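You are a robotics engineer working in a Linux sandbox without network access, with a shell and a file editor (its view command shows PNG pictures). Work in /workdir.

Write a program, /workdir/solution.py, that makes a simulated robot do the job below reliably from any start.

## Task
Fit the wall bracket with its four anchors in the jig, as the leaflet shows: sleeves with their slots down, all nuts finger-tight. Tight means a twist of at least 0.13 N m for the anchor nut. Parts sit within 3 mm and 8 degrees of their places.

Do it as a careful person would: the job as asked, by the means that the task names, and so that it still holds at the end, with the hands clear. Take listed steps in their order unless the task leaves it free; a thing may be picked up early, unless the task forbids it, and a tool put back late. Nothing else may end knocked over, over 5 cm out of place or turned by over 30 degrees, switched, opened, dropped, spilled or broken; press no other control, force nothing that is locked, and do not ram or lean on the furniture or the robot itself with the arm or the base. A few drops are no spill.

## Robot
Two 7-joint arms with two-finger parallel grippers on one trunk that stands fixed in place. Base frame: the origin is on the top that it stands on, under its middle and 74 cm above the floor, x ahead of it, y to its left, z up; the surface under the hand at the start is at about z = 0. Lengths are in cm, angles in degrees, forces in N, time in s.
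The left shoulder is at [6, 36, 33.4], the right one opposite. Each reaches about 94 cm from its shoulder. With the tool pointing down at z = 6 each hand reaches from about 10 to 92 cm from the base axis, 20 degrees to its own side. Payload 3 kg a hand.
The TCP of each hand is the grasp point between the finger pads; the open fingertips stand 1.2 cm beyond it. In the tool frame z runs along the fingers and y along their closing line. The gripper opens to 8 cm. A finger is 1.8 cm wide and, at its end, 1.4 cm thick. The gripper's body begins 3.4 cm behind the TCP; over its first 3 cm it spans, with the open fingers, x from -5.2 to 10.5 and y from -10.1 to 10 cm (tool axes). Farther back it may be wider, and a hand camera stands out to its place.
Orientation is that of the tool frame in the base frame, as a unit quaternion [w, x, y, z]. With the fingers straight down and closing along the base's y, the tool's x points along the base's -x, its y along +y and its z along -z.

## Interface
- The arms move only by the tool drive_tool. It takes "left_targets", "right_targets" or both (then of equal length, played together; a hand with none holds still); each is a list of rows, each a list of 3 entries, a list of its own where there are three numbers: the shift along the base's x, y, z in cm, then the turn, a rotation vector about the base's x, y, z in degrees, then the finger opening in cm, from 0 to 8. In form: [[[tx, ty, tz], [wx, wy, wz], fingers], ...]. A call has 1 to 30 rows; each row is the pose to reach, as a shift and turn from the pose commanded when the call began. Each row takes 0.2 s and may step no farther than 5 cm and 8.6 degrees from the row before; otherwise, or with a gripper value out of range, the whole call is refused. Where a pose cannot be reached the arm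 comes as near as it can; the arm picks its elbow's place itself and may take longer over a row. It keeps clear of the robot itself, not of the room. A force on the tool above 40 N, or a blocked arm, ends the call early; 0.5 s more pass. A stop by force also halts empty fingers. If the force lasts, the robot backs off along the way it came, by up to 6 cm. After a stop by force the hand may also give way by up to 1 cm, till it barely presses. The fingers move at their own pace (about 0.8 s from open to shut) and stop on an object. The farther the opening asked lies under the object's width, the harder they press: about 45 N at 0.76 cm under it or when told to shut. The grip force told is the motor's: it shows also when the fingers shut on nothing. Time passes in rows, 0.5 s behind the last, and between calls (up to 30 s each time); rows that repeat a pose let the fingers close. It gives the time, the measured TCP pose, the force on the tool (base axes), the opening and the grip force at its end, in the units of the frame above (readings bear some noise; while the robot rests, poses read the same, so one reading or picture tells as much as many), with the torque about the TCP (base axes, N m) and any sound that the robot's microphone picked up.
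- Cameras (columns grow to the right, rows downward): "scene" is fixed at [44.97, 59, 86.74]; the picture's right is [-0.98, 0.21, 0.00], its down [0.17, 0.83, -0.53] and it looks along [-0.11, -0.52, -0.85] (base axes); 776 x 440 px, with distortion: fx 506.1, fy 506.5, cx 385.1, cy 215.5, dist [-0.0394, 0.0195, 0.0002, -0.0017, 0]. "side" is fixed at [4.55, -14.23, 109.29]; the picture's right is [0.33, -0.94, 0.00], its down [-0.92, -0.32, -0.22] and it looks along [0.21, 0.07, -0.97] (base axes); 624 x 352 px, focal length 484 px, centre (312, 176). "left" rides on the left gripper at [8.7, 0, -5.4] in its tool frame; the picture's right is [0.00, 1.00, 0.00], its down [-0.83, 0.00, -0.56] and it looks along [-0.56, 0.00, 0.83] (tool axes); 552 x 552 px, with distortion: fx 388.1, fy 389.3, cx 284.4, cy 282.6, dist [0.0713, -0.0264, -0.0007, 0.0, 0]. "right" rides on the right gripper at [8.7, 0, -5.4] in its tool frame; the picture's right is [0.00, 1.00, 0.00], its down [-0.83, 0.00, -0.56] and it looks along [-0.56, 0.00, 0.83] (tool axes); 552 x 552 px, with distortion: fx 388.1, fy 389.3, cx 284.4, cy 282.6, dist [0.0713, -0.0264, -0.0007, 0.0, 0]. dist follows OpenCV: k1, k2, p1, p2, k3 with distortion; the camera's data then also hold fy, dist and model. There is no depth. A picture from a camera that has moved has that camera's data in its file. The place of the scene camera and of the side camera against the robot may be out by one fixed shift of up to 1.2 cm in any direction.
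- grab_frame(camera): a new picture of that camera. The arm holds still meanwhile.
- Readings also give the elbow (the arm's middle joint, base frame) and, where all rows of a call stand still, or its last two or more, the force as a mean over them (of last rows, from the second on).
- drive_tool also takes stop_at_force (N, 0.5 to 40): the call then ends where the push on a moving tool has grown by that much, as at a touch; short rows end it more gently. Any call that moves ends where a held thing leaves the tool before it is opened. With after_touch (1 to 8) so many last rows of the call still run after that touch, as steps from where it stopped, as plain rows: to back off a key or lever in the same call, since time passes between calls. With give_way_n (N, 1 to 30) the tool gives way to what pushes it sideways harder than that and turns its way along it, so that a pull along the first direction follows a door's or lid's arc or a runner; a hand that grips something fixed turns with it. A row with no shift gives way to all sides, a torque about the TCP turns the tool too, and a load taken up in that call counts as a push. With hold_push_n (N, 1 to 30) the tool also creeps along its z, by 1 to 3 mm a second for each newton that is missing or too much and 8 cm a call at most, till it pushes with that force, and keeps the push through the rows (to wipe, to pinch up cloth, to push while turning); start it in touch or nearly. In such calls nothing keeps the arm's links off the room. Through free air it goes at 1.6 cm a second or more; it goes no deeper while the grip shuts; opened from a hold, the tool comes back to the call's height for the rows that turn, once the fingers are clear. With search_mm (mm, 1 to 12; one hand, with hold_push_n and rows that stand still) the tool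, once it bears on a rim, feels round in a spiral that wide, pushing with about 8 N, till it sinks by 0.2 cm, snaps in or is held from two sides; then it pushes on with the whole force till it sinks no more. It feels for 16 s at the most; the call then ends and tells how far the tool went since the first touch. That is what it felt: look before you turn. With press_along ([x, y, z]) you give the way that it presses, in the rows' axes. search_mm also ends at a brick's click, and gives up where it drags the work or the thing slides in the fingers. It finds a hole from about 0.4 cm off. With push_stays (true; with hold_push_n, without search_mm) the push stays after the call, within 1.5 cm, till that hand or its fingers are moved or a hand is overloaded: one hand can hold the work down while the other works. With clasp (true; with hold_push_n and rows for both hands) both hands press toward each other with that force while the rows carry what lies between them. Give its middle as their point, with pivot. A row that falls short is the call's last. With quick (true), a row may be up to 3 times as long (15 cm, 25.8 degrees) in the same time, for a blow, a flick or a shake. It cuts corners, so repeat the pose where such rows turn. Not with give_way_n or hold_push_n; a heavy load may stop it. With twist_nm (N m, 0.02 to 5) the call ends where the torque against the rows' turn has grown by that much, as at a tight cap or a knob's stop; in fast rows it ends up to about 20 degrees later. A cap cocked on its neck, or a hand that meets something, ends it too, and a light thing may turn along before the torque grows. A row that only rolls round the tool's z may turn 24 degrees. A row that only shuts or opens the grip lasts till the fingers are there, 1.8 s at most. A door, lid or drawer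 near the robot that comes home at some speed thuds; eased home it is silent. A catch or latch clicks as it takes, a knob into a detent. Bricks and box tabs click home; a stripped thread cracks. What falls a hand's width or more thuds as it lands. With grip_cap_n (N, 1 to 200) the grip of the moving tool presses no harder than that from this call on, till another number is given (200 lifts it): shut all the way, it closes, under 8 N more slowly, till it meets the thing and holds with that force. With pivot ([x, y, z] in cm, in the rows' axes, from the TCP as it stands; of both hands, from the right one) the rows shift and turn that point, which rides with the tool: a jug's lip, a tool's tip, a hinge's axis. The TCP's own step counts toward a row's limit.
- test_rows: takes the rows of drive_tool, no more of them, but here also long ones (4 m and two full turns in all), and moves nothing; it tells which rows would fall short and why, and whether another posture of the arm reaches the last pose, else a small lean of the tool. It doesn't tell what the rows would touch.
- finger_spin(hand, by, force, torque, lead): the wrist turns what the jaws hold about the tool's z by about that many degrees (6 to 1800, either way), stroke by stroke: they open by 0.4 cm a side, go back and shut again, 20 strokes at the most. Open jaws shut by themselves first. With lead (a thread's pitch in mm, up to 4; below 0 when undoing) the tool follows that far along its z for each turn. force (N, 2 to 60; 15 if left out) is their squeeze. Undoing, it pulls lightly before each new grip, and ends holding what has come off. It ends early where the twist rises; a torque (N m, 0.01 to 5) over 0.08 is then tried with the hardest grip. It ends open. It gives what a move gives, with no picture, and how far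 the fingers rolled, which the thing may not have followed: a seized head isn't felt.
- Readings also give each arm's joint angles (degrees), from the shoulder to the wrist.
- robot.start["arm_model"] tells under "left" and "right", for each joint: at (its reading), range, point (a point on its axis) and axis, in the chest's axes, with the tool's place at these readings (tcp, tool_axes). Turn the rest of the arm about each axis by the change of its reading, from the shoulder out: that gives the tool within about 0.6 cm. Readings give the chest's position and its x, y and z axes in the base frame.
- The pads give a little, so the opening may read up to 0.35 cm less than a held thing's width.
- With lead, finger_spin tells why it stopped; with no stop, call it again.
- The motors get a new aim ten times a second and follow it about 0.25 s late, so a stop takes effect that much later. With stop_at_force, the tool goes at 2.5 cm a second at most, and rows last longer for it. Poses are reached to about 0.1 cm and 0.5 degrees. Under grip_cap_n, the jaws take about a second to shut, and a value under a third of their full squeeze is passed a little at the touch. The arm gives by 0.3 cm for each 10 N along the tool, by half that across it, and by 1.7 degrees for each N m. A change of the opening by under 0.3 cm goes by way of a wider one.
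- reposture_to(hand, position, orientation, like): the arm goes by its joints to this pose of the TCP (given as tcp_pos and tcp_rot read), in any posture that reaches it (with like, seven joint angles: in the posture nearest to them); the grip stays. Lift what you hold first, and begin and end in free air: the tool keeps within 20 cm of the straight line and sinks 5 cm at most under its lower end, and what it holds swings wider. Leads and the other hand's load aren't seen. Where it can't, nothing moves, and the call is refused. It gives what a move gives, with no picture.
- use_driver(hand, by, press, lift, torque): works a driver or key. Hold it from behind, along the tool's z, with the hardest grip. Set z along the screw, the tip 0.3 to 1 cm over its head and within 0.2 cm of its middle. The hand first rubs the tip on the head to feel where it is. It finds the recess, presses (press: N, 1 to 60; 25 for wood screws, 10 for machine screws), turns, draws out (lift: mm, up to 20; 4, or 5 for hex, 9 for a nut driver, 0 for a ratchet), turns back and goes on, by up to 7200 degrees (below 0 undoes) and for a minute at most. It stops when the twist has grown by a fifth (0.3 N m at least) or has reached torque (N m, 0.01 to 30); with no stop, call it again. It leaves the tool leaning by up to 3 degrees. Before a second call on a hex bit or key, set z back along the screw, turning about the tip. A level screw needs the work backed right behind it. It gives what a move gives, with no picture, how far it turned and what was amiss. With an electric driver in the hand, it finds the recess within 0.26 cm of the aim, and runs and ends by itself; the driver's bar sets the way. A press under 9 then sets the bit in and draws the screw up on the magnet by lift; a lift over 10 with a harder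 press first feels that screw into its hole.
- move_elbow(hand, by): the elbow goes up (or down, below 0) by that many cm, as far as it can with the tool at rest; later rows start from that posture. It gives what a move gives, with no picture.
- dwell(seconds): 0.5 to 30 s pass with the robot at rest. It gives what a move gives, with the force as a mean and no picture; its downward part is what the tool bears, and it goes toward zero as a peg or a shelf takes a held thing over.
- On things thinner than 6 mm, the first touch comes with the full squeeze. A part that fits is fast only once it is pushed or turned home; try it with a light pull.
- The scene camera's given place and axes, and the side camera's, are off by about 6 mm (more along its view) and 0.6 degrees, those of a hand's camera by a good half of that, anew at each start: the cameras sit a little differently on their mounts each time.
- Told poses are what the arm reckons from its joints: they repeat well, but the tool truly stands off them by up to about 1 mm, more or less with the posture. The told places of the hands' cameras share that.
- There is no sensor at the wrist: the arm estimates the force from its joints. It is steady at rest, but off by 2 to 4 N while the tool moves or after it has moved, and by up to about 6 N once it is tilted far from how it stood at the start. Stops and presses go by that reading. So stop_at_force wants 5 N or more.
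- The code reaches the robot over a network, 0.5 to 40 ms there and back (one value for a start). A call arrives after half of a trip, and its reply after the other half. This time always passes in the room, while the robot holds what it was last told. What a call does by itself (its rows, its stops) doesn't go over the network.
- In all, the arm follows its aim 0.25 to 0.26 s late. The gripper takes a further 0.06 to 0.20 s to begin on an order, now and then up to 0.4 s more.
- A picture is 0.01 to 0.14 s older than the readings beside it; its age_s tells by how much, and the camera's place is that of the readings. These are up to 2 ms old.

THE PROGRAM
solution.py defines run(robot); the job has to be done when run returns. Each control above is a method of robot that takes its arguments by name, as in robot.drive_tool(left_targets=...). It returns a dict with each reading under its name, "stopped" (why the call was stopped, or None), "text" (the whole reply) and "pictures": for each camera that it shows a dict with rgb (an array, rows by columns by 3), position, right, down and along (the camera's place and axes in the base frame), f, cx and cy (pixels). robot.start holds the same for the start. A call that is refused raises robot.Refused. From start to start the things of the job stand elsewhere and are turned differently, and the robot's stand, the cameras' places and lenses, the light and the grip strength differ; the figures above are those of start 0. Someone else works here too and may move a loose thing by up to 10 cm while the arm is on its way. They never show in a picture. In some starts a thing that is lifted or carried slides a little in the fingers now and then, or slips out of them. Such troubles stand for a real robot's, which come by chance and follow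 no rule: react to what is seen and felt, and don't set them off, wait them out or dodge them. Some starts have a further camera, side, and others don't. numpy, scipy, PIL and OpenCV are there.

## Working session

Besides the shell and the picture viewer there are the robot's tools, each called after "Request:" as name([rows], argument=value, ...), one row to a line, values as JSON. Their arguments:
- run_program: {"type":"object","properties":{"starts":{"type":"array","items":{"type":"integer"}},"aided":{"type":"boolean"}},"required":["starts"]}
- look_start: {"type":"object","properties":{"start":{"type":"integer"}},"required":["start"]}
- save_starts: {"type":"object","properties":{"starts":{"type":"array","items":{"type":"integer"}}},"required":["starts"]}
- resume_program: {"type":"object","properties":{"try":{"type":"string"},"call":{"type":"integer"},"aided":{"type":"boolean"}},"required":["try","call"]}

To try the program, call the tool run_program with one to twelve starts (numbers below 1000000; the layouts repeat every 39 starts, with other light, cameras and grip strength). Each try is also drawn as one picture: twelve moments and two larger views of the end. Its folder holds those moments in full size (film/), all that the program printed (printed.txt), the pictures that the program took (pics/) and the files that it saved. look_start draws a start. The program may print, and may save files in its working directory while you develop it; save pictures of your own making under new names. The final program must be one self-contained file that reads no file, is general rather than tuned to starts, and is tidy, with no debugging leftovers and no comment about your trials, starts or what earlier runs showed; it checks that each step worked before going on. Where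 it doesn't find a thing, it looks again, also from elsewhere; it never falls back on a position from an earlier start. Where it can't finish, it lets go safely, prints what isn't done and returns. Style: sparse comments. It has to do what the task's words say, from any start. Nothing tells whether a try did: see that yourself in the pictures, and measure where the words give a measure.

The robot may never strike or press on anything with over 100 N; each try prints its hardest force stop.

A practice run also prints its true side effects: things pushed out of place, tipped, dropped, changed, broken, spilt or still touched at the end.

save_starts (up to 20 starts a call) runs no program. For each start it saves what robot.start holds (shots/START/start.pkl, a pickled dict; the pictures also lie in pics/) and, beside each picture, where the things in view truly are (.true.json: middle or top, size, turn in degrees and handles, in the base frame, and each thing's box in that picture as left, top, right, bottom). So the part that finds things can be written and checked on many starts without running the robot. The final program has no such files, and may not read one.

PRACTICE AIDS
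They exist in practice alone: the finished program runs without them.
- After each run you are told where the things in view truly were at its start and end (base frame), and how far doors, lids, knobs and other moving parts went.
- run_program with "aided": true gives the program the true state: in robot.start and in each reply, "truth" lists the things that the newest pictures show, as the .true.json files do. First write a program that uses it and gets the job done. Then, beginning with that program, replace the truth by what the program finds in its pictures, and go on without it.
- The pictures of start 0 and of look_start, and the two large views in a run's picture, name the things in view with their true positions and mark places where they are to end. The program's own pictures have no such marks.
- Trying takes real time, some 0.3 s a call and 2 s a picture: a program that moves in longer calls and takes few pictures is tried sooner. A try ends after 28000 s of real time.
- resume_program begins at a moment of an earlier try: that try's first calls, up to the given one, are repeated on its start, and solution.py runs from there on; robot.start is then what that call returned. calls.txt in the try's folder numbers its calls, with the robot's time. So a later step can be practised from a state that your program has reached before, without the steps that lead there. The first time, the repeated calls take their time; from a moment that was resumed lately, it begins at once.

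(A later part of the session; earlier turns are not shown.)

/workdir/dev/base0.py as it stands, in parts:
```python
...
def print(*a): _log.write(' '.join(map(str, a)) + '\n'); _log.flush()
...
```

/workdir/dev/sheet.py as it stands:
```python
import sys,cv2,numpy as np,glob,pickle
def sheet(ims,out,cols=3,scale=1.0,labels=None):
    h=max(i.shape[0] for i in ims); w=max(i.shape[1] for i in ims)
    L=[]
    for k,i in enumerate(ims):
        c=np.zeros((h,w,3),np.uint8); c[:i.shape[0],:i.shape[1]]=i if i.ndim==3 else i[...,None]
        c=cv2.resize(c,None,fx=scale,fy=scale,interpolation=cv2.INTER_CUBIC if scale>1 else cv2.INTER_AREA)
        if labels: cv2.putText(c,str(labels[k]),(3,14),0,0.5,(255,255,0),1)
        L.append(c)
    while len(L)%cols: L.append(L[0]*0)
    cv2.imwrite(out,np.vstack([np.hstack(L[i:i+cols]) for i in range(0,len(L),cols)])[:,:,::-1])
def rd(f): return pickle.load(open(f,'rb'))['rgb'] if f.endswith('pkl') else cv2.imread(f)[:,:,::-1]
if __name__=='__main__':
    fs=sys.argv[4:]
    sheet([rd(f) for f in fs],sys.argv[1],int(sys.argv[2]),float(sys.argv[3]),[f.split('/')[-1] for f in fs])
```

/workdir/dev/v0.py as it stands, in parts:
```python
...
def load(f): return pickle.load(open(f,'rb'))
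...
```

Request:
run_program(starts=[42,43,49,53,58,59,68,69,71,75,80,63], aided=true)

```text
start 42: the program ran to its end; ended at 50 s after 390 calls; force stops 0; side effects: none; picture: runs/008_start42/film.png
truly, at the start (base frame, cm): wall bracket middle [42.6, -8.4, 2.3], turned -77.0 degrees; anchor bolt middle [20.0, 49.1, 5.9], turned -78.0 degrees; slotted sleeve middle [47.7, 26.3, 3.0], turned 11.0 degrees; anchor washer middle [15.7, 7.6, 2.1], turned -86.0 degrees; anchor bolt middle [20.7, 44.1, 5.9], turned -61.0 degrees; slotted sleeve middle [18.0, 24.9, 3.0], turned -108.0 degrees; anchor washer middle [16.1, 2.6, 2.1], turned -86.0 degrees; anchor bolt middle [21.4, 39.2, 5.9], turned -94.0 degrees; slotted sleeve middle [35.0, 48.9, 3.0], turned -57.0 degrees; anchor washer middle [16.5, -2.4, 2.1], turned -86.0 degrees; anchor bolt middle [22.2, 34.2, 5.9], turned -49.0 degrees; slotted sleeve middle [47.6, 13.2, 3.0], turned 118.0 degrees; anchor washer middle [16.9, -7.4, 2.1], turned -86.0 degrees; anchor nut middle [30.9, 6.3, 0.8], turned 165.0 degrees; anchor nut middle [23.4, -20.2, 0.5], turned -166.0 degrees; anchor nut middle [22.4, 8.7, 0.5], turned -77.0 degrees
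truly, at the end (base frame, cm): wall bracket middle [42.6, -8.4, 2.3], turned -77.0 degrees; anchor bolt middle [20.0, 49.1, 5.9], turned -78.0 degrees; slotted sleeve middle [47.7, 26.3, 3.0], turned 11.0 degrees; anchor washer middle [15.7, 7.6, 2.1], turned -86.0 degrees; anchor bolt middle [20.7, 44.1, 5.9], turned -61.0 degrees; slotted sleeve middle [18.0, 24.9, 3.0], turned -108.0 degrees; anchor washer middle [16.1, 2.6, 2.1], turned -86.0 degrees; anchor bolt middle [21.4, 39.2, 5.9], turned -94.0 degrees; slotted sleeve middle [35.0, 48.9, 3.0], turned -57.0 degrees; anchor washer middle [16.5, -2.4, 2.1], turned -86.0 degrees; anchor bolt middle [22.2, 34.2, 5.9], turned -49.0 degrees; slotted sleeve middle [47.6, 13.2, 3.0], turned 118.0 degrees; anchor washer middle [16.9, -7.4, 2.1], turned -86.0 degrees; anchor nut middle [30.9, 6.3, 0.8], turned 165.0 degrees; anchor nut middle [23.4, -20.2, 0.5], turned -166.0 degrees; anchor nut middle [22.4, 8.7, 0.5], turned -77.0 degrees

start 43: the program crashed; ended at 0 s after 1 calls; force stops 0; side effects: none; picture: runs/008_start43/film.png
truly, at the start (base frame, cm): wall bracket middle [46.6, -12.0, 2.3], turned 97.0 degrees; anchor bolt middle [24.9, 47.5, 5.9], turned -93.0 degrees; slotted sleeve middle [44.9, 54.1, 3.0], turned 91.0 degrees; anchor washer middle [16.6, 5.9, 2.1], turned -54.0 degrees; anchor bolt middle [24.3, 42.5, 5.9], turned -76.0 degrees; slotted sleeve middle [35.6, 31.3, 0.8], turned -73.0 degrees; anchor washer middle [19.5, 1.9, 2.1], turned -54.0 degrees; anchor bolt middle [23.7, 37.6, 5.9], turned -109.0 degrees; slotted sleeve middle [15.6, 45.9, 3.0], turned 138.0 degrees; anchor washer middle [22.4, -2.2, 2.1], turned -54.0 degrees; anchor bolt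 middle [23.1, 32.6, 5.9], turned -64.0 degrees; slotted sleeve middle [40.5, 34.9, 3.0], turned 41.0 degrees; anchor washer middle [25.4, -6.2, 2.1], turned -54.0 degrees; anchor nut middle [40.7, 29.2, 0.5], turned 24.0 degrees; anchor nut middle [19.4, -20.8, 0.5], turned 164.0 degrees; anchor nut middle [37.2, -13.7, 0.5], turned -42.0 degrees
truly, at the end (base frame, cm): wall bracket middle [46.6, -12.0, 2.3], turned 97.0 degrees; anchor bolt middle [24.9, 47.5, 5.9], turned -93.0 degrees; slotted sleeve middle [44.9, 54.1, 3.0], turned 91.0 degrees; anchor washer middle [16.6, 5.9, 2.1], turned -54.0 degrees; anchor bolt middle [24.3, 42.5, 5.9], turned -76.0 degrees; slotted sleeve middle [35.6, 31.3, 0.8], turned -73.0 degrees; anchor washer middle [19.5, 1.9, 2.1], turned -54.0 degrees; anchor bolt middle [23.7, 37.6, 5.9], turned -109.0 degrees; slotted sleeve middle [15.6, 45.9, 3.0], turned 138.0 degrees; anchor washer middle [22.4, -2.2, 2.1], turned -54.0 degrees; anchor bolt middle [23.1, 32.6, 5.9], turned -64.0 degrees; slotted sleeve middle [40.5, 34.9, 3.0], turned 41.0 degrees; anchor washer middle [25.4, -6.2, 2.1], turned -54.0 degrees; anchor nut middle [40.7, 29.2, 0.5], turned 24.0 degrees; anchor nut middle [19.4, -20.8, 0.5], turned 164.0 degrees; anchor nut middle [37.2, -13.7, 0.5], turned -42.0 degrees
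Traceback (most recent call last):
  File "solution.py", line 167, in run
    for h in HANDS: b.go(h, at_height(b.pose(h)[0], 38))
                    ~~~~^^^^^^^^^^^^^^^^^^^^^^^^^^^^^^^^
  File "solution.py", line 37, in go
    r = s.call('drive_tool', **{h + '_targets': rows}, **kw)
  File "solution.py", line 20, in call
    t = time.time(); r = getattr(s.r, name)(**kw); s.dt = time.time() - t
                         ~~~~~~~~~~~~~~~~~~^^^^^^
Refused: 8.01 is not a number from 0 to 8

start 49: the program ran to its end; ended at 46 s after 386 calls; force stops 0; side effects: none; picture: runs/008_start49/film.png
truly, at the start (base frame, cm): wall bracket middle [42.5, -8.4, 2.3], turned -178.0 degrees; anchor bolt middle [18.8, 26.1, 5.9], turned -121.0 degrees; slotted sleeve middle [37.4, 41.6, 0.8], turned 82.0 degrees; anchor washer middle [22.5, -7.4, 2.1], turned -104.0 degrees; anchor bolt middle [15.9, 22.0, 5.9], turned -104.0 degrees; slotted sleeve middle [28.9, 13.3, 4.2], turned 171.0 degrees; anchor washer middle [21.3, -12.2, 2.1], turned -104.0 degrees; anchor bolt middle [13.1, 17.9, 5.9], turned -137.0 degrees; slotted sleeve middle [40.6, 32.3, 3.0], turned -124.0 degrees; anchor washer middle [20.1, -17.1, 2.1], turned -104.0 degrees; anchor bolt middle [10.2, 13.8, 5.9], turned -92.0 degrees; slotted sleeve middle [33.1, 11.0, 4.2], turned 0.0 degrees; anchor washer middle [18.9, -21.9, 2.1], turned -104.0 degrees; anchor nut middle [43.8, -24.0, 0.5], turned 156.0 degrees; anchor nut middle [31.4, 4.8, 1.7], turned -41.0 degrees; anchor nut middle [54.1, -19.6, 0.5], turned 81.0 degrees
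truly, at the end (base frame, cm): wall bracket middle [42.5, -8.4, 2.3], turned -178.0 degrees; anchor bolt middle [18.8, 26.1, 5.9], turned -121.0 degrees; slotted sleeve middle [37.4, 41.6, 0.8], turned 82.0 degrees; anchor washer middle [22.5, -7.4, 2.1], turned -104.0 degrees; anchor bolt middle [15.9, 22.0, 5.9], turned -104.0 degrees; slotted sleeve middle [28.9, 13.3, 4.2], turned 171.0 degrees; anchor washer middle [21.3, -12.2, 2.1], turned -104.0 degrees; anchor bolt middle [13.1, 17.9, 5.9], turned -137.0 degrees; slotted sleeve middle [40.6, 32.3, 3.0], turned -124.0 degrees; anchor washer middle [20.1, -17.1, 2.1], turned -104.0 degrees; anchor bolt middle [10.2, 13.8, 5.9], turned -92.0 degrees; slotted sleeve middle [33.1, 11.0, 4.2], turned 0.0 degrees; anchor washer middle [18.9, -21.9, 2.1], turned -104.0 degrees; anchor nut middle [43.8, -24.0, 0.5], turned 156.0 degrees; anchor nut middle [31.4, 4.8, 1.7], turned -41.0 degrees; anchor nut middle [54.1, -19.6, 0.5], turned 81.0 degrees

start 53: the program ran to its end; ended at 48 s after 380 calls; force stops 0; side effects: none; picture: runs/008_start53/film.png
truly, at the start (base frame, cm): wall bracket middle [41.1, -2.7, 2.3], turned -156.0 degrees; anchor bolt middle [25.3, 52.7, 5.9], turned -78.0 degrees; slotted sleeve middle [17.2, 46.6, 3.0], turned 60.0 degrees; anchor washer middle [20.6, -2.0, 2.1], turned -79.0 degrees; anchor bolt middle [26.0, 47.7, 5.9], turned -61.0 degrees; slotted sleeve middle [21.5, 28.6, 3.0], turned 173.0 degrees; anchor washer middle [21.5, -6.9, 2.1], turned -79.0 degrees; anchor bolt middle [26.7, 42.8, 5.9], turned -94.0 degrees; slotted sleeve middle [17.8, 55.6, 3.0], turned 169.0 degrees; anchor washer middle [22.4, -11.8, 2.1], turned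 -79.0 degrees; anchor bolt middle [27.3, 37.8, 5.9], turned -49.0 degrees; slotted sleeve middle [39.5, 17.9, 3.0], turned -116.0 degrees; anchor washer middle [23.4, -16.7, 2.1], turned -79.0 degrees; anchor nut middle [24.8, 25.7, 1.0], turned 85.0 degrees; anchor nut middle [15.1, 15.7, 0.5], turned -39.0 degrees; anchor nut middle [21.0, 16.6, 0.5], turned -56.0 degrees
truly, at the end (base frame, cm): wall bracket middle [41.1, -2.7, 2.3], turned -156.0 degrees; anchor bolt middle [25.3, 52.7, 5.9], turned -78.0 degrees; slotted sleeve middle [17.2, 46.6, 3.0], turned 60.0 degrees; anchor washer middle [20.6, -2.0, 2.1], turned -79.0 degrees; anchor bolt middle [26.0, 47.7, 5.9], turned -61.0 degrees; slotted sleeve middle [21.5, 28.6, 3.0], turned 173.0 degrees; anchor washer middle [21.5, -6.9, 2.1], turned -79.0 degrees; anchor bolt middle [26.7, 42.8, 5.9], turned -94.0 degrees; anchor washer middle [22.4, -11.8, 2.1], turned -79.0 degrees; anchor bolt middle [27.3, 37.8, 5.9], turned -49.0 degrees; slotted sleeve middle [39.5, 17.9, 3.0], turned -116.0 degrees; anchor washer middle [23.4, -16.7, 2.1], turned -79.0 degrees; anchor nut middle [24.8, 25.7, 1.0], turned 85.0 degrees; anchor nut middle [15.1, 15.7, 0.5], turned -39.0 degrees; anchor nut middle [21.0, 16.6, 0.5], turned -56.0 degrees; anchor nut middle [34.5, -19.4, 0.5], turned 125.0 degrees

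start 58: the program ran to its end; ended at 51 s after 377 calls; force stops 0; side effects: none; picture: runs/008_start58/film.png
truly, at the start (base frame, cm): wall bracket middle [42.3, -43.3, 2.3], turned -65.0 degrees; anchor bolt middle [19.6, 20.8, 5.9], turned -118.0 degrees; slotted sleeve middle [32.2, -6.7, 4.2], turned 56.0 degrees; anchor washer middle [22.9, -32.2, 2.1], turned -86.0 degrees; anchor bolt middle [17.0, 16.6, 5.9], turned -101.0 degrees; slotted sleeve middle [26.2, 0.1, 3.0], turned -127.0 degrees; anchor washer middle [23.3, -37.2, 2.1], turned -86.0 degrees; anchor bolt middle [14.3, 12.4, 5.9], turned -134.0 degrees; slotted sleeve middle [20.5, -4.1, 3.0], turned 6.0 degrees; anchor washer middle [23.6, -42.2, 2.1], turned -86.0 degrees; anchor bolt middle [11.6, 8.2, 5.9], turned -89.0 degrees; slotted sleeve middle [16.9, -3.5, 3.0], turned 45.0 degrees; anchor washer middle [24.0, -47.1, 2.1], turned -86.0 degrees; anchor nut middle [32.8, -14.8, 1.7], turned 148.0 degrees; anchor nut middle [22.1, -10.5, 0.5], turned 123.0 degrees; anchor nut middle [17.4, -13.2, 0.5], turned -153.0 degrees
truly, at the end (base frame, cm): wall bracket middle [42.3, -43.3, 2.3], turned -65.0 degrees; anchor bolt middle [19.6, 20.8, 5.9], turned -118.0 degrees; slotted sleeve middle [32.2, -6.7, 4.2], turned 56.0 degrees; anchor washer middle [22.9, -32.2, 2.1], turned -86.0 degrees; anchor bolt middle [17.0, 16.6, 5.9], turned -101.0 degrees; slotted sleeve middle [26.2, 0.1, 3.0], turned -127.0 degrees; anchor washer middle [23.3, -37.2, 2.1], turned -86.0 degrees; anchor bolt middle [14.3, 12.4, 5.9], turned -134.0 degrees; slotted sleeve middle [20.5, -4.1, 3.0], turned 6.0 degrees; anchor washer middle [23.6, -42.2, 2.1], turned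 -86.0 degrees; anchor bolt middle [11.6, 8.2, 5.9], turned -89.0 degrees; slotted sleeve middle [16.9, -3.5, 3.0], turned 45.0 degrees; anchor washer middle [24.0, -47.1, 2.1], turned -86.0 degrees; anchor nut middle [32.8, -14.8, 1.7], turned 148.0 degrees; anchor nut middle [22.1, -10.5, 0.5], turned 123.0 degrees; anchor nut middle [17.4, -13.2, 0.5], turned -153.0 degrees

start 59: the program ran to its end; ended at 46 s after 378 calls; force stops 0; side effects: none; picture: runs/008_start59/film.png
truly, at the start (base frame, cm): wall bracket middle [53.5, -20.9, 2.3], turned -27.0 degrees; anchor bolt middle [23.4, 38.0, 5.9], turned -113.0 degrees; slotted sleeve middle [40.7, 39.6, 3.0], turned -122.0 degrees; anchor washer middle [21.2, -12.5, 2.1], turned -82.0 degrees; anchor bolt middle [21.2, 33.5, 5.9], turned -96.0 degrees; slotted sleeve middle [41.6, 22.2, 0.8], turned 101.0 degrees; anchor washer middle [21.9, -17.4, 2.1], turned -82.0 degrees; anchor bolt middle [18.9, 29.1, 5.9], turned -129.0 degrees; slotted sleeve middle [30.5, 48.2, 3.0], turned 133.0 degrees; anchor washer middle [22.6, -22.4, 2.1], turned -82.0 degrees; anchor bolt middle [16.7, 24.6, 5.9], turned -84.0 degrees; slotted sleeve middle [22.5, 4.0, 3.0], turned -65.0 degrees; anchor washer middle [23.3, -27.3, 2.1], turned -82.0 degrees; anchor nut middle [52.1, -9.0, 0.5], turned -134.0 degrees; anchor nut middle [36.5, -19.5, 0.5], turned -3.0 degrees; anchor nut middle [20.8, 10.4, 0.5], turned -132.0 degrees
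truly, at the end (base frame, cm): wall bracket middle [53.5, -20.9, 2.3], turned -27.0 degrees; anchor bolt middle [23.4, 38.0, 5.9], turned -113.0 degrees; slotted sleeve middle [40.7, 39.6, 3.0], turned -122.0 degrees; anchor washer middle [21.2, -12.5, 2.1], turned -82.0 degrees; anchor bolt middle [21.2, 33.5, 5.9], turned -96.0 degrees; slotted sleeve middle [41.6, 22.2, 0.8], turned 101.0 degrees; anchor washer middle [21.9, -17.4, 2.1], turned -82.0 degrees; anchor bolt middle [18.9, 29.1, 5.9], turned -129.0 degrees; slotted sleeve middle [30.5, 48.2, 3.0], turned 133.0 degrees; anchor washer middle [22.6, -22.4, 2.1], turned -82.0 degrees; anchor bolt middle [16.7, 24.6, 5.9], turned -84.0 degrees; slotted sleeve middle [22.5, 4.0, 3.0], turned -65.0 degrees; anchor washer middle [23.3, -27.3, 2.1], turned -82.0 degrees; anchor nut middle [52.1, -9.0, 0.5], turned -134.0 degrees; anchor nut middle [36.5, -19.5, 0.5], turned -3.0 degrees; anchor nut middle [20.8, 10.4, 0.5], turned -132.0 degrees

start 68: the program ran to its end; ended at 46 s after 383 calls; force stops 0; side effects: none; picture: runs/008_start68/film.png
truly, at the start (base frame, cm): wall bracket middle [41.9, -15.5, 2.3], turned 80.0 degrees; anchor bolt middle [23.0, 53.4, 5.9], turned -78.0 degrees; slotted sleeve middle [31.5, 25.4, 4.2], turned 171.0 degrees; anchor washer middle [28.2, 2.0, 2.1], turned -99.0 degrees; anchor bolt middle [23.7, 48.4, 5.9], turned -61.0 degrees; slotted sleeve middle [30.6, 37.7, 3.0], turned 60.0 degrees; anchor washer middle [27.4, -2.9, 2.1], turned -99.0 degrees; anchor bolt middle [24.3, 43.5, 5.9], turned -94.0 degrees; slotted sleeve middle [41.5, 18.0, 3.0], turned -73.0 degrees; anchor washer middle [26.6, -7.9, 2.1], turned -99.0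 degrees; anchor bolt middle [25.0, 38.5, 5.9], turned -49.0 degrees; slotted sleeve middle [16.9, 35.1, 3.0], turned 72.0 degrees; anchor washer middle [25.8, -12.8, 2.1], turned -99.0 degrees; anchor nut middle [49.6, -4.5, 0.5], turned 120.0 degrees; anchor nut middle [8.5, -17.8, 0.5], turned -16.0 degrees; anchor nut middle [29.9, -23.0, 0.5], turned -37.0 degrees
truly, at the end (base frame, cm): wall bracket middle [41.9, -15.5, 2.3], turned 80.0 degrees; anchor bolt middle [23.0, 53.4, 5.9], turned -78.0 degrees; slotted sleeve middle [31.5, 25.4, 4.2], turned 171.0 degrees; anchor washer middle [28.2, 2.0, 2.1], turned -99.0 degrees; anchor bolt middle [23.7, 48.4, 5.9], turned -61.0 degrees; slotted sleeve middle [30.6, 37.7, 3.0], turned 60.0 degrees; anchor washer middle [27.4, -2.9, 2.1], turned -99.0 degrees; anchor bolt middle [24.3, 43.5, 5.9], turned -94.0 degrees; slotted sleeve middle [41.5, 18.0, 3.0], turned -73.0 degrees; anchor washer middle [26.6, -7.9, 2.1], turned -99.0 degrees; anchor bolt middle [25.0, 38.5, 5.9], turned -49.0 degrees; slotted sleeve middle [16.9, 35.1, 3.0], turned 72.0 degrees; anchor washer middle [25.8, -12.8, 2.1], turned -99.0 degrees; anchor nut middle [49.6, -4.5, 0.5], turned 120.0 degrees; anchor nut middle [8.5, -17.8, 0.5], turned -16.0 degrees; anchor nut middle [29.9, -23.0, 0.5], turned -37.0 degrees

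start 69: the program ran to its end; ended at 56 s after 381 calls; force stops 0; side effects: none; picture: runs/008_start69/film.png
truly, at the start (base frame, cm): wall bracket middle [42.3, -25.7, 2.3], turned 4.0 degrees; anchor bolt middle [15.3, 14.3, 5.9], turned -92.0 degrees; slotted sleeve middle [34.5, 1.2, 3.0], turned -161.0 degrees; anchor washer middle [23.4, -31.9, 2.1], turned -84.0 degrees; anchor bolt middle [14.7, 9.3, 5.9], turned -75.0 degrees; slotted sleeve middle [30.1, -14.2, 4.2], turned -114.0 degrees; anchor washer middle [23.9, -36.9, 2.1], turned -84.0 degrees; anchor bolt middle [14.2, 4.3, 5.9], turned -108.0 degrees; slotted sleeve middle [30.9, 7.6, 3.0], turned -105.0 degrees; anchor washer middle [24.4, -41.9, 2.1], turned -84.0 degrees; anchor bolt middle [13.7, -0.6, 5.9], turned -63.0 degrees; slotted sleeve middle [46.8, 6.9, 3.0], turned 33.0 degrees; anchor washer middle [24.9, -46.8, 2.1], turned -84.0 degrees; anchor nut middle [44.6, -42.0, 0.5], turned 91.0 degrees; anchor nut middle [16.2, -25.2, 0.5], turned 120.0 degrees; anchor nut middle [40.2, -39.6, 0.5], turned 31.0 degrees
truly, at the end (base frame, cm): wall bracket middle [42.3, -25.7, 2.3], turned 4.0 degrees; anchor bolt middle [15.3, 14.3, 5.9], turned -92.0 degrees; slotted sleeve middle [34.5, 1.2, 3.0], turned -161.0 degrees; anchor washer middle [23.4, -31.9, 2.1], turned -84.0 degrees; anchor bolt middle [14.7, 9.3, 5.9], turned -75.0 degrees; slotted sleeve middle [30.1, -14.2, 4.2], turned -114.0 degrees; anchor washer middle [23.9, -36.9, 2.1], turned -84.0 degrees; anchor bolt middle [14.2, 4.3, 5.9], turned -108.0 degrees; slotted sleeve middle [30.9, 7.6, 3.0], turned -105.0 degrees; anchor washer middle [24.4, -41.9, 2.1], turned -84.0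 degrees; anchor bolt middle [13.7, -0.6, 5.9], turned -63.0 degrees; slotted sleeve middle [46.8, 6.9, 3.0], turned 33.0 degrees; anchor washer middle [24.9, -46.8, 2.1], turned -84.0 degrees; anchor nut middle [44.6, -42.0, 0.5], turned 91.0 degrees; anchor nut middle [16.2, -25.2, 0.5], turned 120.0 degrees; anchor nut middle [40.2, -39.6, 0.5], turned 31.0 degrees

start 71: the program ran to its end; ended at 44 s after 385 calls; force stops 0; side effects: none; picture: runs/008_start71/film.png
truly, at the start (base frame, cm): wall bracket middle [44.5, -17.0, 2.3], turned -1.0 degrees; anchor bolt middle [21.3, 41.7, 5.9], turned -70.0 degrees; slotted sleeve middle [44.7, 40.7, 0.8], turned -66.0 degrees; anchor washer middle [27.7, -9.2, 2.1], turned -77.0 degrees; anchor bolt middle [22.7, 36.9, 5.9], turned -53.0 degrees; slotted sleeve middle [45.9, 27.3, 3.0], turned 128.0 degrees; anchor washer middle [28.9, -14.1, 2.1], turned -77.0 degrees; anchor bolt middle [24.1, 32.1, 5.9], turned -86.0 degrees; slotted sleeve middle [23.0, 48.6, 3.0], turned 57.0 degrees; anchor washer middle [30.0, -19.0, 2.1], turned -77.0 degrees; anchor bolt middle [25.5, 27.3, 5.9], turned -41.0 degrees; slotted sleeve middle [32.9, 7.3, 4.2], turned 117.0 degrees; anchor washer middle [31.2, -23.8, 2.1], turned -77.0 degrees; anchor nut middle [20.0, 7.7, 0.5], turned -53.0 degrees; anchor nut middle [1.9, -10.7, 0.5], turned -78.0 degrees; anchor nut middle [35.1, -31.6, 0.5], turned 72.0 degrees
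truly, at the end (base frame, cm): wall bracket middle [44.5, -17.0, 2.3], turned -1.0 degrees; anchor bolt middle [21.3, 41.7, 5.9], turned -70.0 degrees; slotted sleeve middle [44.7, 40.7, 0.8], turned -66.0 degrees; anchor washer middle [27.7, -9.2, 2.1], turned -77.0 degrees; anchor bolt middle [22.7, 36.9, 5.9], turned -53.0 degrees; slotted sleeve middle [45.9, 27.3, 3.0], turned 128.0 degrees; anchor washer middle [28.9, -14.1, 2.1], turned -77.0 degrees; anchor bolt middle [24.1, 32.1, 5.9], turned -86.0 degrees; slotted sleeve middle [23.0, 48.6, 3.0], turned 57.0 degrees; anchor washer middle [30.0, -19.0, 2.1], turned -77.0 degrees; anchor bolt middle [25.5, 27.3, 5.9], turned -41.0 degrees; slotted sleeve middle [32.9, 7.3, 4.2], turned 117.0 degrees; anchor washer middle [31.2, -23.8, 2.1], turned -77.0 degrees; anchor nut middle [20.0, 7.7, 0.5], turned -53.0 degrees; anchor nut middle [1.9, -10.7, 0.5], turned -78.0 degrees; anchor nut middle [35.1, -31.6, 0.5], turned 72.0 degrees

start 75: the program ran to its end; ended at 48 s after 380 calls; force stops 0; side effects: none; picture: runs/008_start75/film.png
truly, at the start (base frame, cm): wall bracket middle [41.6, -32.4, 2.3], turned -13.0 degrees; anchor bolt middle [12.8, 21.3, 5.9], turned -51.0 degrees; slotted sleeve middle [22.0, -0.1, 3.0], turned 104.0 degrees; anchor washer middle [23.5, -32.0, 2.1], turned -73.0 degrees; anchor bolt middle [15.7, 17.2, 5.9], turned -34.0 degrees; slotted sleeve middle [35.8, 8.6, 0.8], turned 89.0 degrees; anchor washer middle [25.0, -36.8, 2.1], turned -73.0 degrees; anchor bolt middle [18.6, 13.2, 5.9], turned -67.0 degrees; slotted sleeve middle [42.1, 27.1, 3.0], turned -163.0 degrees; anchor washer middle [26.5, -41.5, 2.1], turned -73.0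 degrees; anchor bolt middle [21.4, 9.1, 5.9], turned -22.0 degrees; slotted sleeve middle [27.7, -19.8, 4.2], turned 103.0 degrees; anchor washer middle [28.0, -46.3, 2.1], turned -73.0 degrees; anchor nut middle [29.8, -1.7, 1.0], turned 95.0 degrees; anchor nut middle [30.6, -11.7, 1.7], turned -93.0 degrees; anchor nut middle [19.0, -4.8, 0.5], turned -61.0 degrees
truly, at the end (base frame, cm): wall bracket middle [41.6, -32.4, 2.3], turned -13.0 degrees; anchor bolt middle [12.8, 21.3, 5.9], turned -51.0 degrees; slotted sleeve middle [22.0, -0.1, 3.0], turned 104.0 degrees; anchor washer middle [23.5, -32.0, 2.1], turned -73.0 degrees; anchor bolt middle [15.7, 17.2, 5.9], turned -34.0 degrees; slotted sleeve middle [35.8, 8.6, 0.8], turned 89.0 degrees; anchor washer middle [25.0, -36.8, 2.1], turned -73.0 degrees; anchor bolt middle [18.6, 13.2, 5.9], turned -67.0 degrees; slotted sleeve middle [42.1, 27.1, 3.0], turned -163.0 degrees; anchor washer middle [26.5, -41.5, 2.1], turned -73.0 degrees; anchor bolt middle [21.4, 9.1, 5.9], turned -22.0 degrees; slotted sleeve middle [27.7, -19.8, 4.2], turned 103.0 degrees; anchor washer middle [28.0, -46.3, 2.1], turned -73.0 degrees; anchor nut middle [29.8, -1.7, 1.0], turned 95.0 degrees; anchor nut middle [30.6, -11.7, 1.7], turned -93.0 degrees; anchor nut middle [19.0, -4.8, 0.5], turned -61.0 degrees

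start 80: the program ran to its end; ended at 47 s after 386 calls; force stops 0; side effects: none; picture: runs/008_start80/film.png
truly, at the start (base frame, cm): wall bracket middle [39.9, -21.5, 2.3], turned -94.0 degrees; anchor bolt middle [18.1, 22.7, 5.9], turned -96.0 degrees; slotted sleeve middle [28.9, 10.5, 3.0], turned -85.0 degrees; anchor washer middle [30.1, -21.3, 2.1], turned -92.0 degrees; anchor bolt middle [17.2, 17.7, 5.9], turned -79.0 degrees; slotted sleeve middle [22.7, 38.3, 3.0], turned 61.0 degrees; anchor washer middle [29.9, -26.3, 2.1], turned -92.0 degrees; anchor bolt middle [16.4, 12.8, 5.9], turned -112.0 degrees; slotted sleeve middle [32.5, -5.8, 4.2], turned -48.0 degrees; anchor washer middle [29.7, -31.3, 2.1], turned -92.0 degrees; anchor bolt middle [15.5, 7.9, 5.9], turned -67.0 degrees; slotted sleeve middle [37.6, 9.0, 3.0], turned -51.0 degrees; anchor washer middle [29.5, -36.3, 2.1], turned -92.0 degrees; anchor nut middle [19.5, -14.1, 0.5], turned -160.0 degrees; anchor nut middle [31.6, 5.0, 1.7], turned -3.0 degrees; anchor nut middle [33.2, 0.5, 1.7], turned 168.0 degrees
truly, at the end (base frame, cm): wall bracket middle [39.9, -21.5, 2.3], turned -94.0 degrees; anchor bolt middle [18.1, 22.7, 5.9], turned -96.0 degrees; slotted sleeve middle [28.9, 10.5, 3.0], turned -85.0 degrees; anchor washer middle [30.1, -21.3, 2.1], turned -92.0 degrees; anchor bolt middle [17.2, 17.7, 5.9], turned -79.0 degrees; slotted sleeve middle [22.7, 38.3, 3.0], turned 61.0 degrees; anchor washer middle [29.9, -26.3, 2.1], turned -92.0 degrees; anchor bolt middle [16.4, 12.8, 5.9], turned -112.0 degrees; slotted sleeve middle [32.5, -5.8, 4.2], turned -48.0 degrees; anchor washer middle [29.7, -31.3, 2.1], turned -92.0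 degrees; anchor bolt middle [15.5, 7.9, 5.9], turned -67.0 degrees; slotted sleeve middle [37.6, 9.0, 3.0], turned -51.0 degrees; anchor washer middle [29.5, -36.3, 2.1], turned -92.0 degrees; anchor nut middle [19.5, -14.1, 0.5], turned -160.0 degrees; anchor nut middle [31.6, 5.0, 1.7], turned -3.0 degrees; anchor nut middle [33.2, 0.5, 1.7], turned 168.0 degrees

start 63: the program ran to its end; ended at 60 s after 365 calls; force stops 0; side effects: none; picture: runs/008_start63/film.png
truly, at the start (base frame, cm): wall bracket middle [56.0, -11.8, 2.3], turned -144.0 degrees; anchor bolt middle [26.1, 51.8, 5.9], turned -82.0 degrees; slotted sleeve middle [20.2, 55.7, 3.0], turned -98.0 degrees; anchor washer middle [30.9, -5.1, 2.1], turned -95.0 degrees; anchor bolt middle [26.4, 46.8, 5.9], turned -65.0 degrees; slotted sleeve middle [19.2, 37.9, 3.0], turned -35.0 degrees; anchor washer middle [30.4, -10.1, 2.1], turned -95.0 degrees; anchor bolt middle [26.7, 41.8, 5.9], turned -98.0 degrees; slotted sleeve middle [42.6, 30.0, 3.0], turned -112.0 degrees; anchor washer middle [29.9, -15.1, 2.1], turned -95.0 degrees; anchor bolt middle [27.0, 36.8, 5.9], turned -53.0 degrees; slotted sleeve middle [39.2, 45.1, 4.2], turned 113.0 degrees; anchor washer middle [29.4, -20.0, 2.1], turned -95.0 degrees; anchor nut middle [45.4, 12.8, 0.5], turned -35.0 degrees; anchor nut middle [23.8, 2.0, 0.5], turned 118.0 degrees; anchor nut middle [39.3, 2.4, 0.5], turned 40.0 degrees
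truly, at the end (base frame, cm): wall bracket middle [56.0, -11.8, 2.3], turned -144.0 degrees; anchor bolt middle [26.1, 51.8, 5.9], turned -82.0 degrees; slotted sleeve middle [20.2, 55.7, 3.0], turned -98.0 degrees; anchor washer middle [30.9, -5.1, 2.1], turned -95.0 degrees; anchor bolt middle [26.4, 46.8, 5.9], turned -65.0 degrees; slotted sleeve middle [19.2, 37.9, 3.0], turned -35.0 degrees; anchor washer middle [30.4, -10.1, 2.1], turned -95.0 degrees; anchor bolt middle [26.7, 41.8, 5.9], turned -98.0 degrees; slotted sleeve middle [42.6, 30.0, 3.0], turned -112.0 degrees; anchor washer middle [29.9, -15.1, 2.1], turned -95.0 degrees; anchor bolt middle [27.0, 36.8, 5.9], turned -53.0 degrees; slotted sleeve middle [39.2, 45.1, 4.2], turned 113.0 degrees; anchor washer middle [29.4, -20.0, 2.1], turned -95.0 degrees; anchor nut middle [45.4, 12.8, 0.5], turned -35.0 degrees; anchor nut middle [23.8, 2.0, 0.5], turned 118.0 degrees; anchor nut middle [39.3, 2.4, 0.5], turned 40.0 degrees
```

```bash
cd /workdir; grep -v "^go\|^snap" runs/008_start68/log.txt | cut -c1-250 | head -24; grep -h ">>\|refus" runs/008_*/log.txt | cut -c1-200 | sort | uniq -c | sort -rn | head; python3 dev/sheet.py /tmp/a.png 4 0.8 runs/008_start53/snap_*survey.pkl
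```

```text
repo right [-68. -30.   2. 135.   1.  75.  -2.] [-67.8, -30.1, 1.5, 135.4, 0.8, 74.7, -1.8] err [-0.04  0.04  0.03] [-0.06 -0.1   0.  ] T 2.8 dt 1.9
repo left [ 29.  13.  -2. 101.  12.  90.  24.] [28.6, 12.5, -1.6, 101.4, 12.1, 90.2, 24.4] err [ 0.03 -0.02  0.07] [ 0.   -0.29  0.  ] T 1.2 dt 0.9
   q [20.0, 3.6, -7.9, 113.3, 6.0, 89.9, 10.6] [ 14.   3.  -1. 113.   6.  90.  11.]
   q [11.0, 1.5, -15.3, 115.6, -1.6, 90.0, -4.0] [ -4.   1.   0. 116.  -2.  90.  -4.]
   q [1.5, 7.8, -22.7, 108.7, -6.7, 89.6, -20.1] [-22.   7.   2. 109.  -9.  90. -18.]
   q [-0.4, -20.0, -25.5, 138.7, -21.0, 92.5, -16.9] [-31. -18.   3. 139. -15.  90. -24.]
   q [7.3, -27.3, -12.1, 146.0, -6.9, 95.2, -0.4] [ -6. -27.  -0. 146.  -4.  95.  -5.]
   q [16.9, -23.6, 0.7, 143.8, 9.7, 93.0, 14.9] [ 20. -24.  -2. 144.   9.  93.  16.]
   q [24.7, -10.8, 11.5, 131.9, 21.2, 88.3, 29.3] [ 41. -11.  -4. 132.  19.  87.  31.]
repo left [-68. -30.   2. 135.   1.  75.  -2.] [-67.8, -29.9, 1.5, 135.3, 0.7, 74.7, -1.7] err [-0.02  0.02 -0.02] [0.1  0.06 0.09] T 3.4 dt 2.0
repo right [-18.   5.   2. 111.  -7.  90. -14.] [-24.1, 5.1, 8.2, 111.2, -8.0, 89.8, -14.1] err [ 0.03  0.02 -0.01] [-0.08 -0.04  0.14] T 2.3 dt 1.4
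   q [-15.8, 1.1, 14.8, 116.0, -0.8, 89.9, -0.8] [ -1.   1.   0. 116.  -0.  90.  -1.]
   q [-7.0, 4.3, 21.9, 112.5, 5.2, 89.6, 14.1] [ 16.   4.  -1. 112.   7.  90.  13.]
   q [7.6, 14.4, 22.5, 100.4, 7.9, 89.7, 29.0] [ 30.  14.  -2. 100.  13.  91.  25.]
   q [10.8, -10.9, 25.8, 131.0, 23.5, 88.7, 28.4] [ 42. -10.  -4. 131.  20.  87.  32.]
   q [4.4, -23.3, 14.7, 142.6, 14.9, 93.5, 13.0] [ 19. -22.   2. 143.  12.  92.  17.]
   q [-5.7, -27.2, 3.7, 146.4, 0.4, 95.0, -2.7] [ -2. -27.   1. 146.  -1.  95.  -2.]
   q [-14.6, -21.2, -8.0, 141.5, -14.3, 92.3, -17.2] [-25. -21.   2. 142. -12.  91. -20.]
repo right [-68. -30.   2. 135.   1.  75.  -2.] [-68.0, -29.8, 1.5, 135.1, 1.0, 74.8, -1.9] err [-0.02 -0.04  0.  ] [ 0.25 -0.03 -0.09] T 2.2 dt 1.2
```

View /tmp/a.png

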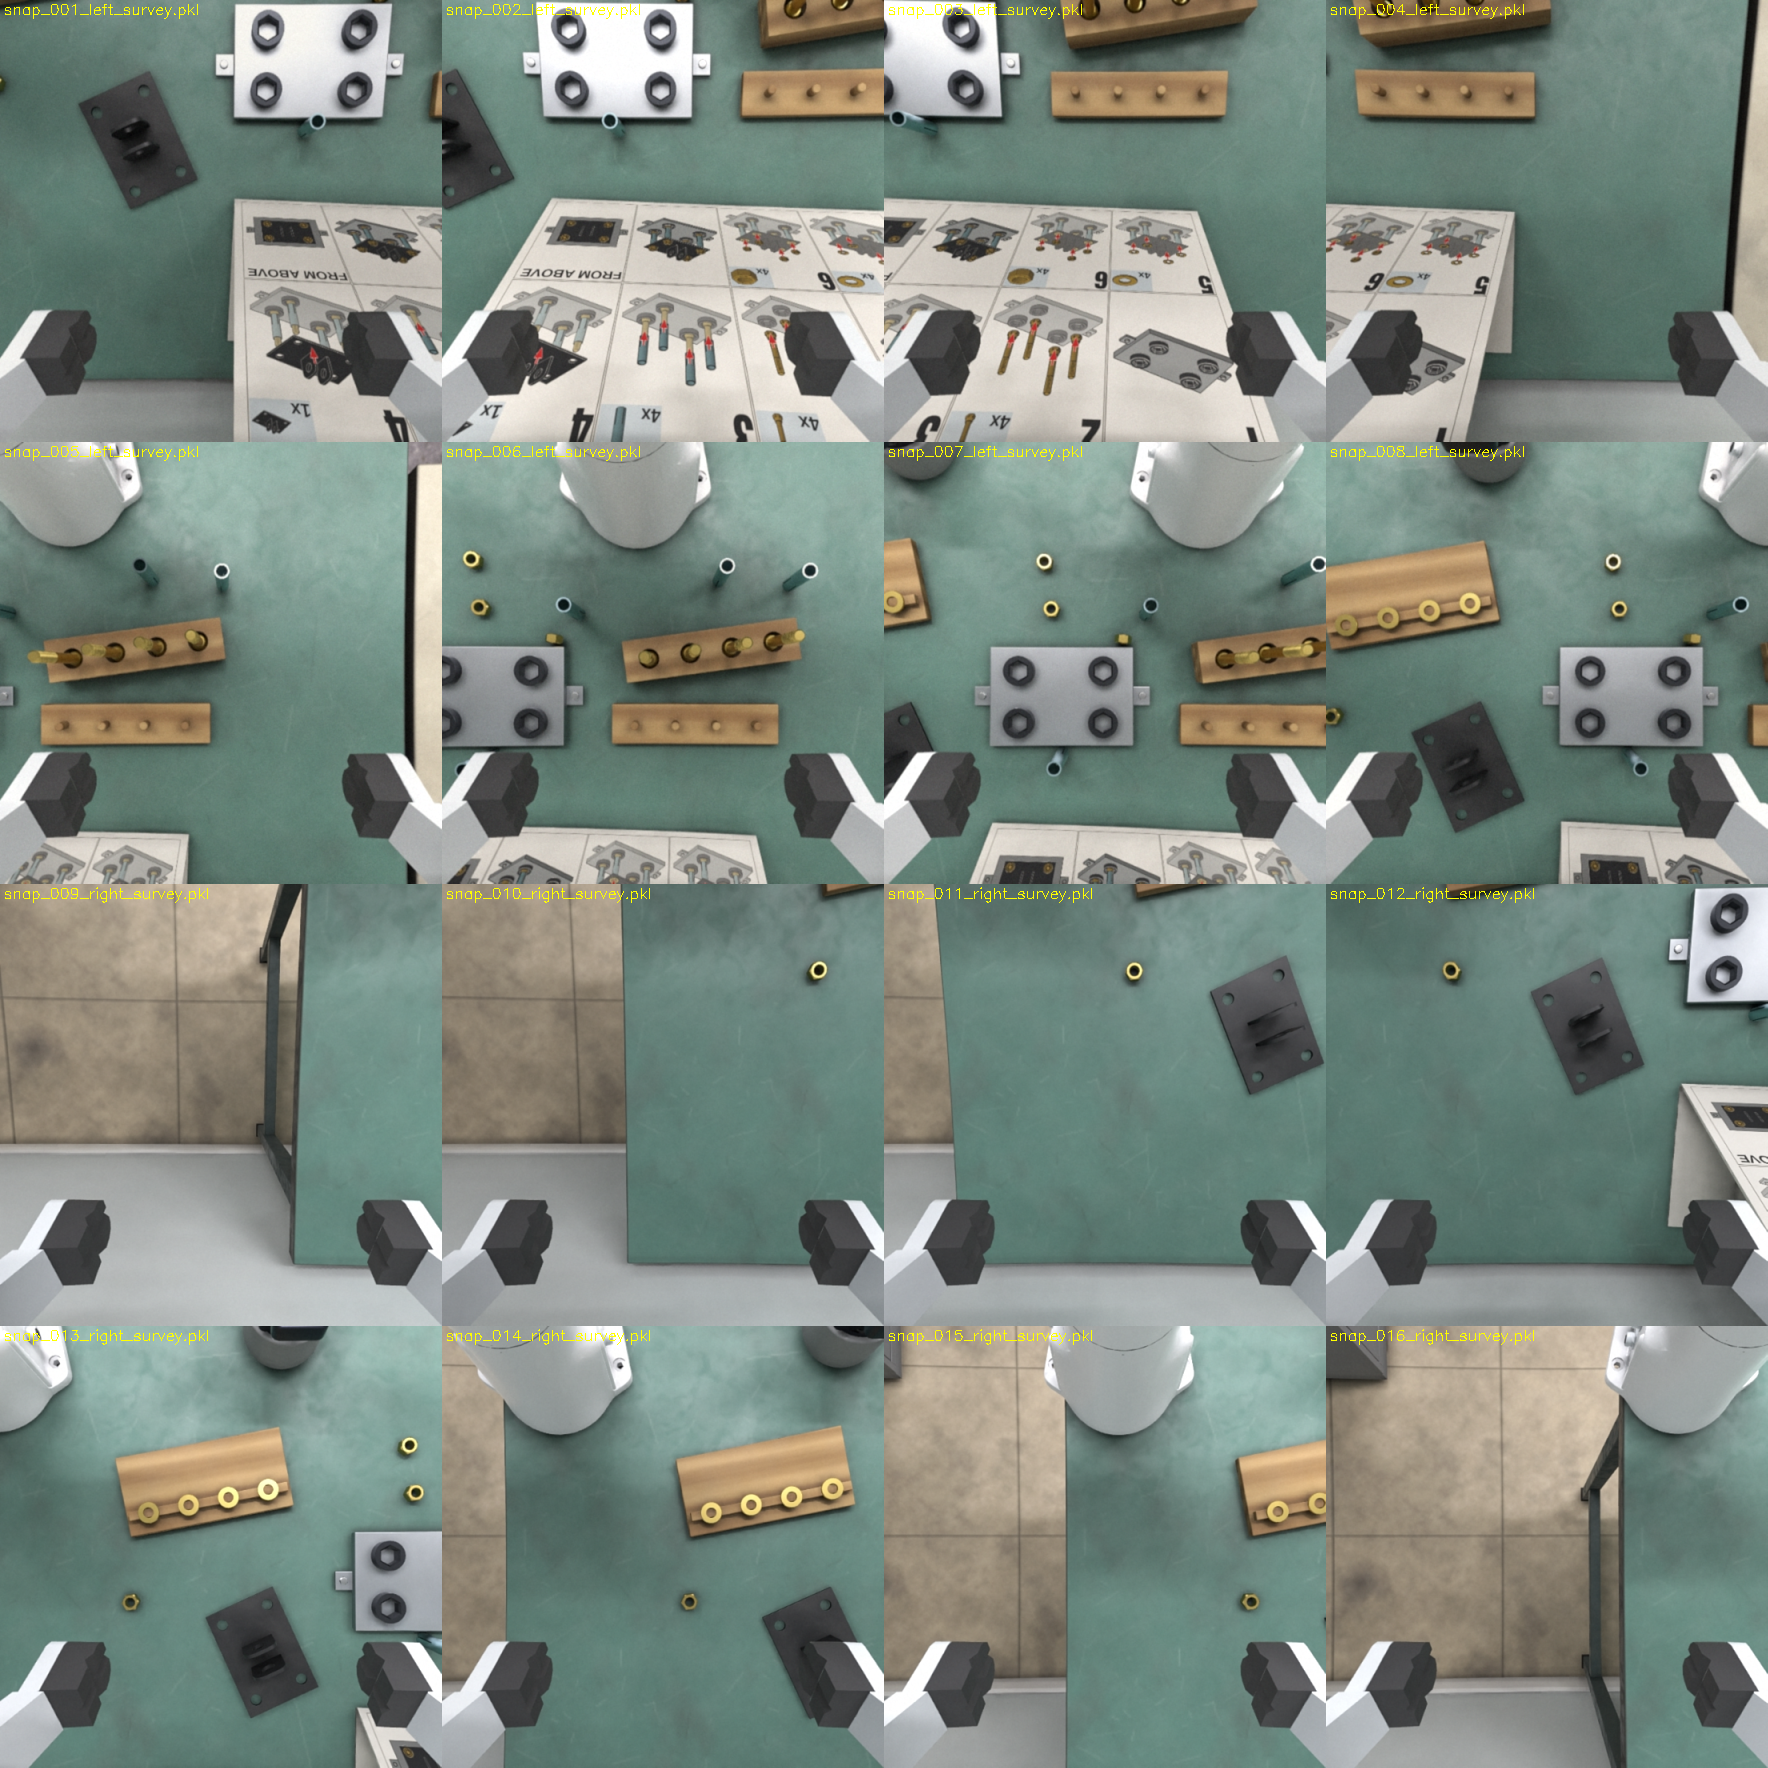

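```bash
cd /workdir/dev; cat > t.py <<'E'
exec(open('p1.py').read())
import pickle,glob,re,collections
np.set_printoptions(precision=1,suppress=True,linewidth=200)
D=[]
for f in glob.glob('../runs/008_*/reach.pkl'): D+=pickle.load(open(f,'rb'))[0]
print(len(D))
def cls(t):
    if 'fall short' not in t: return 'ok'
    if 'another posture' in t: return 'alt'
    return 'no'
print(collections.Counter(cls(d[4]) for d in D)); print(collections.Counter(re.sub(r'[-\d.]+','',d[4].split('(row')[-1].split(';')[0]) for d in D if cls(d[4])=='no').most_common(9))
G=collections.defaultdict(list)
for h,p,y,pi,t in D:
    if p[2]<10 and not (p[2]>9 and p[2]<9.5): G[(tuple(p[:2].astype(int).tolist()),round(p[2]),h)].append((int(pi),int(y),cls(t)))
for k in sorted(G):
    L=sorted(G[k],key=lambda a:abs(a[0])); ok=[a for a in L if a[2]!='no']
    print(k,len(L),len(ok),' '.join(f"{a[0]}/{a[1]}{'*' if a[2]=='alt' else ''}" for a in ok[:9]))
E
python3 t.py
```

```text
3773
Counter({'no': 2764, 'alt': 906, 'ok': 103})
[(" : the arm would meet the robot's body", 1846), (' : joint ,  at its end ( is at the shoulder)', 787), (' : joint  at its end ( is at the shoulder)', 96), (' : the arm would meet the other arm', 34), (' : joint , ,  at its end ( is at the shoulder)', 1)]
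((2, -11), 1, 'left') 81 18 10/-40* -10/113* 10/139* -20/64* 20/-82* 20/-39* 20/-48* 20/-44* -20/50*
((2, -11), 1, 'right') 82 16 0/91* 0/-43* 0/-122* 10/57* -10/138* 10/130* -20/62* 20/-66* 20/-131*
((4, -14), 1, 'left') 55 23 0/152* 0/-56* 0/-1* 10/-94* -10/-168* 10/-13* 10/-105* 10/-132* 20/55*
((4, -14), 1, 'right') 68 39 0/35* 0/178* 0/108* 0/89* 0/162* 0/122* 0/95* 0/-6* 0/107*
((7, -21), 1, 'left') 83 9 -10/-95* -10/-100* -10/-105* -10/-130* 45/38* 45/84* 45/84* 60/127* 60/133*
((7, -21), 1, 'right') 71 8 -20/-91* -20/-127* -20/-94* -30/-54* -45/-135* 45/74* -45/-49* 60/69*
((7, 20), 1, 'left') 65 7 -10/77* -10/104* -20/106* -20/124* 30/-47* 45/-76* 60/-133*
((7, 20), 1, 'right') 84 16 0/100* 0/75* 0/103* -10/118* -10/128* -10/103* -10/89* -30/98* 30/-38*
((9, -11), 1, 'left') 65 33 0/-14* 0/128* 0/-179* 0/-119* 0/-117* 0/-20* 0/118* 0/133* 0/147*
((9, -11), 1, 'right') 88 47 0/145* 0/-69* 0/145* 0/-163* 0/119* 0/6* 0/157* 0/-112* 0/97*
((10, 14), 10, 'left') 67 57 0/-116* 0/124* 0/-82* 0/-51* 0/48* 0/-179* 0/128* 0/22* 0/176*
((10, 14), 10, 'right') 66 55 0/-83* 0/53* 0/89* 0/-8* 0/-29* 0/-92* 0/-31* 0/144* 0/-18*
((12, -12), 1, 'left') 70 58 0/-41* 0/13* 0/79* 0/-67* 0/-3* 0/35* 0/-78* 0/100* 0/28*
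((12, -12), 1, 'right') 73 66 0/132* 0/-26* 0/4* 0/105* 0/-119* 0/-127* 0/-153* 0/154* 0/45*
((14, 24), 5, 'left') 49 4 -20/83* -30/129* -45/117* 60/-90*
((14, 24), 5, 'right') 69 4 -30/158* 45/-30* -45/106* -45/103*
((15, 26), 5, 'left') 46 2 -45/153* 60/-73*
((15, 26), 5, 'right') 76 5 -45/129* -45/143* -45/146* 45/-46* 60/-38*
((15, 43), 5, 'left') 50 2 -45/-130* 60/43
((15, 43), 5, 'right') 44 0 
((16, -25), 1, 'left') 83 10 -10/-93* -20/-98* -20/-165* -30/-105* -30/-174* 45/-8* -45/-149* 45/80* 60/47*
((16, -25), 1, 'right') 65 8 -45/174* 45/31* -45/-154* -45/-97* -45/-98* 60/-1* 60/86* 60/50*
((16, 24), 1, 'left') 61 14 -10/124* -10/105* -20/167* -20/83* -20/144* -30/174* -30/153* -45/99* 45/-97*
((16, 24), 1, 'right') 66 19 -20/108* -20/109* 20/-1* -20/95* -30/165* -30/158* -30/148* -30/128* -45/-171*
((16, 24), 10, 'left') 64 11 20/-58* 20/-82* 30/-79* 30/-66* 45/-74* -45/91* 45/-54* 45/-36* 60/0*
((16, 24), 10, 'right') 80 21 -10/102* -10/90* 10/-13* 20/-97* -20/128* 20/-68* 20/-2* 20/-57* -20/118*
((16, 41), 5, 'left') 34 0 
((16, 41), 5, 'right') 61 0 
((17, 35), 5, 'left') 37 0 
((17, 35), 5, 'right') 71 0 
((17, 47), 5, 'left') 61 18 0/-110* 0/-139* -10/-160* -10/-168* 10/93* 10/1* 20/97* 30/70 45/110
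((17, 47), 5, 'right') 14 0 
((17, 50), 10, 'left') 61 17 -10/-106* 10/89* -10/-171* -10/-119* 20/118* -20/-85* 30/125* -30/-60* -30/-138
((17, 50), 10, 'right') 15 0 
((18, 33), 5, 'left') 73 2 -45/172* -45/-179*
((18, 33), 5, 'right') 60 0 
((19, 36), 5, 'left') 58 5 -30/-157* 45/-1 45/9 60/10 60/16
((19, 36), 5, 'right') 60 4 -45/176* -45/-170* 60/-3 60/-6
((20, 31), 5, 'left') 64 10 -20/170* -30/-157* -45/131* -45/-169* -45/159* 60/1 60/11 60/27 60/6
((20, 31), 5, 'right') 66 10 -10/126* -10/162* -10/-165* -20/160* -45/176* -45/163* 45/0 45/21 60/-28
((21, 36), 10, 'left') 50 11 -10/-154* -10/171* -20/-147* -20/-140* -20/162* 20/-36* 45/-30 45/26 45/-21
((21, 36), 10, 'right') 73 4 -30/144* 45/-11 45/5 -45/147*
((21, 40), 10, 'left') 52 11 -10/163* -10/-132* -10/172* 10/-12* -20/177* -20/164* -20/153* 45/-37 -45/172
((21, 40), 10, 'right') 60 0 
((23, -32), 2, 'left') 71 28 0/-31* 0/173* 0/-154* 0/153* 0/-171* 0/52* 0/-36* -10/152* -20/146*
((23, -32), 2, 'right') 60 26 0/176* 0/147* 0/-138* 10/-169* -10/-149* -10/-175* 10/-30* -10/-135* -20/176*
((24, -47), 2, 'left') 12 1 60/73*
((24, -47), 2, 'right') 70 56 0/-154* 0/-34* 0/-138* 0/-143* 0/49* 0/51* 0/-107* 0/7* 0/45*
```

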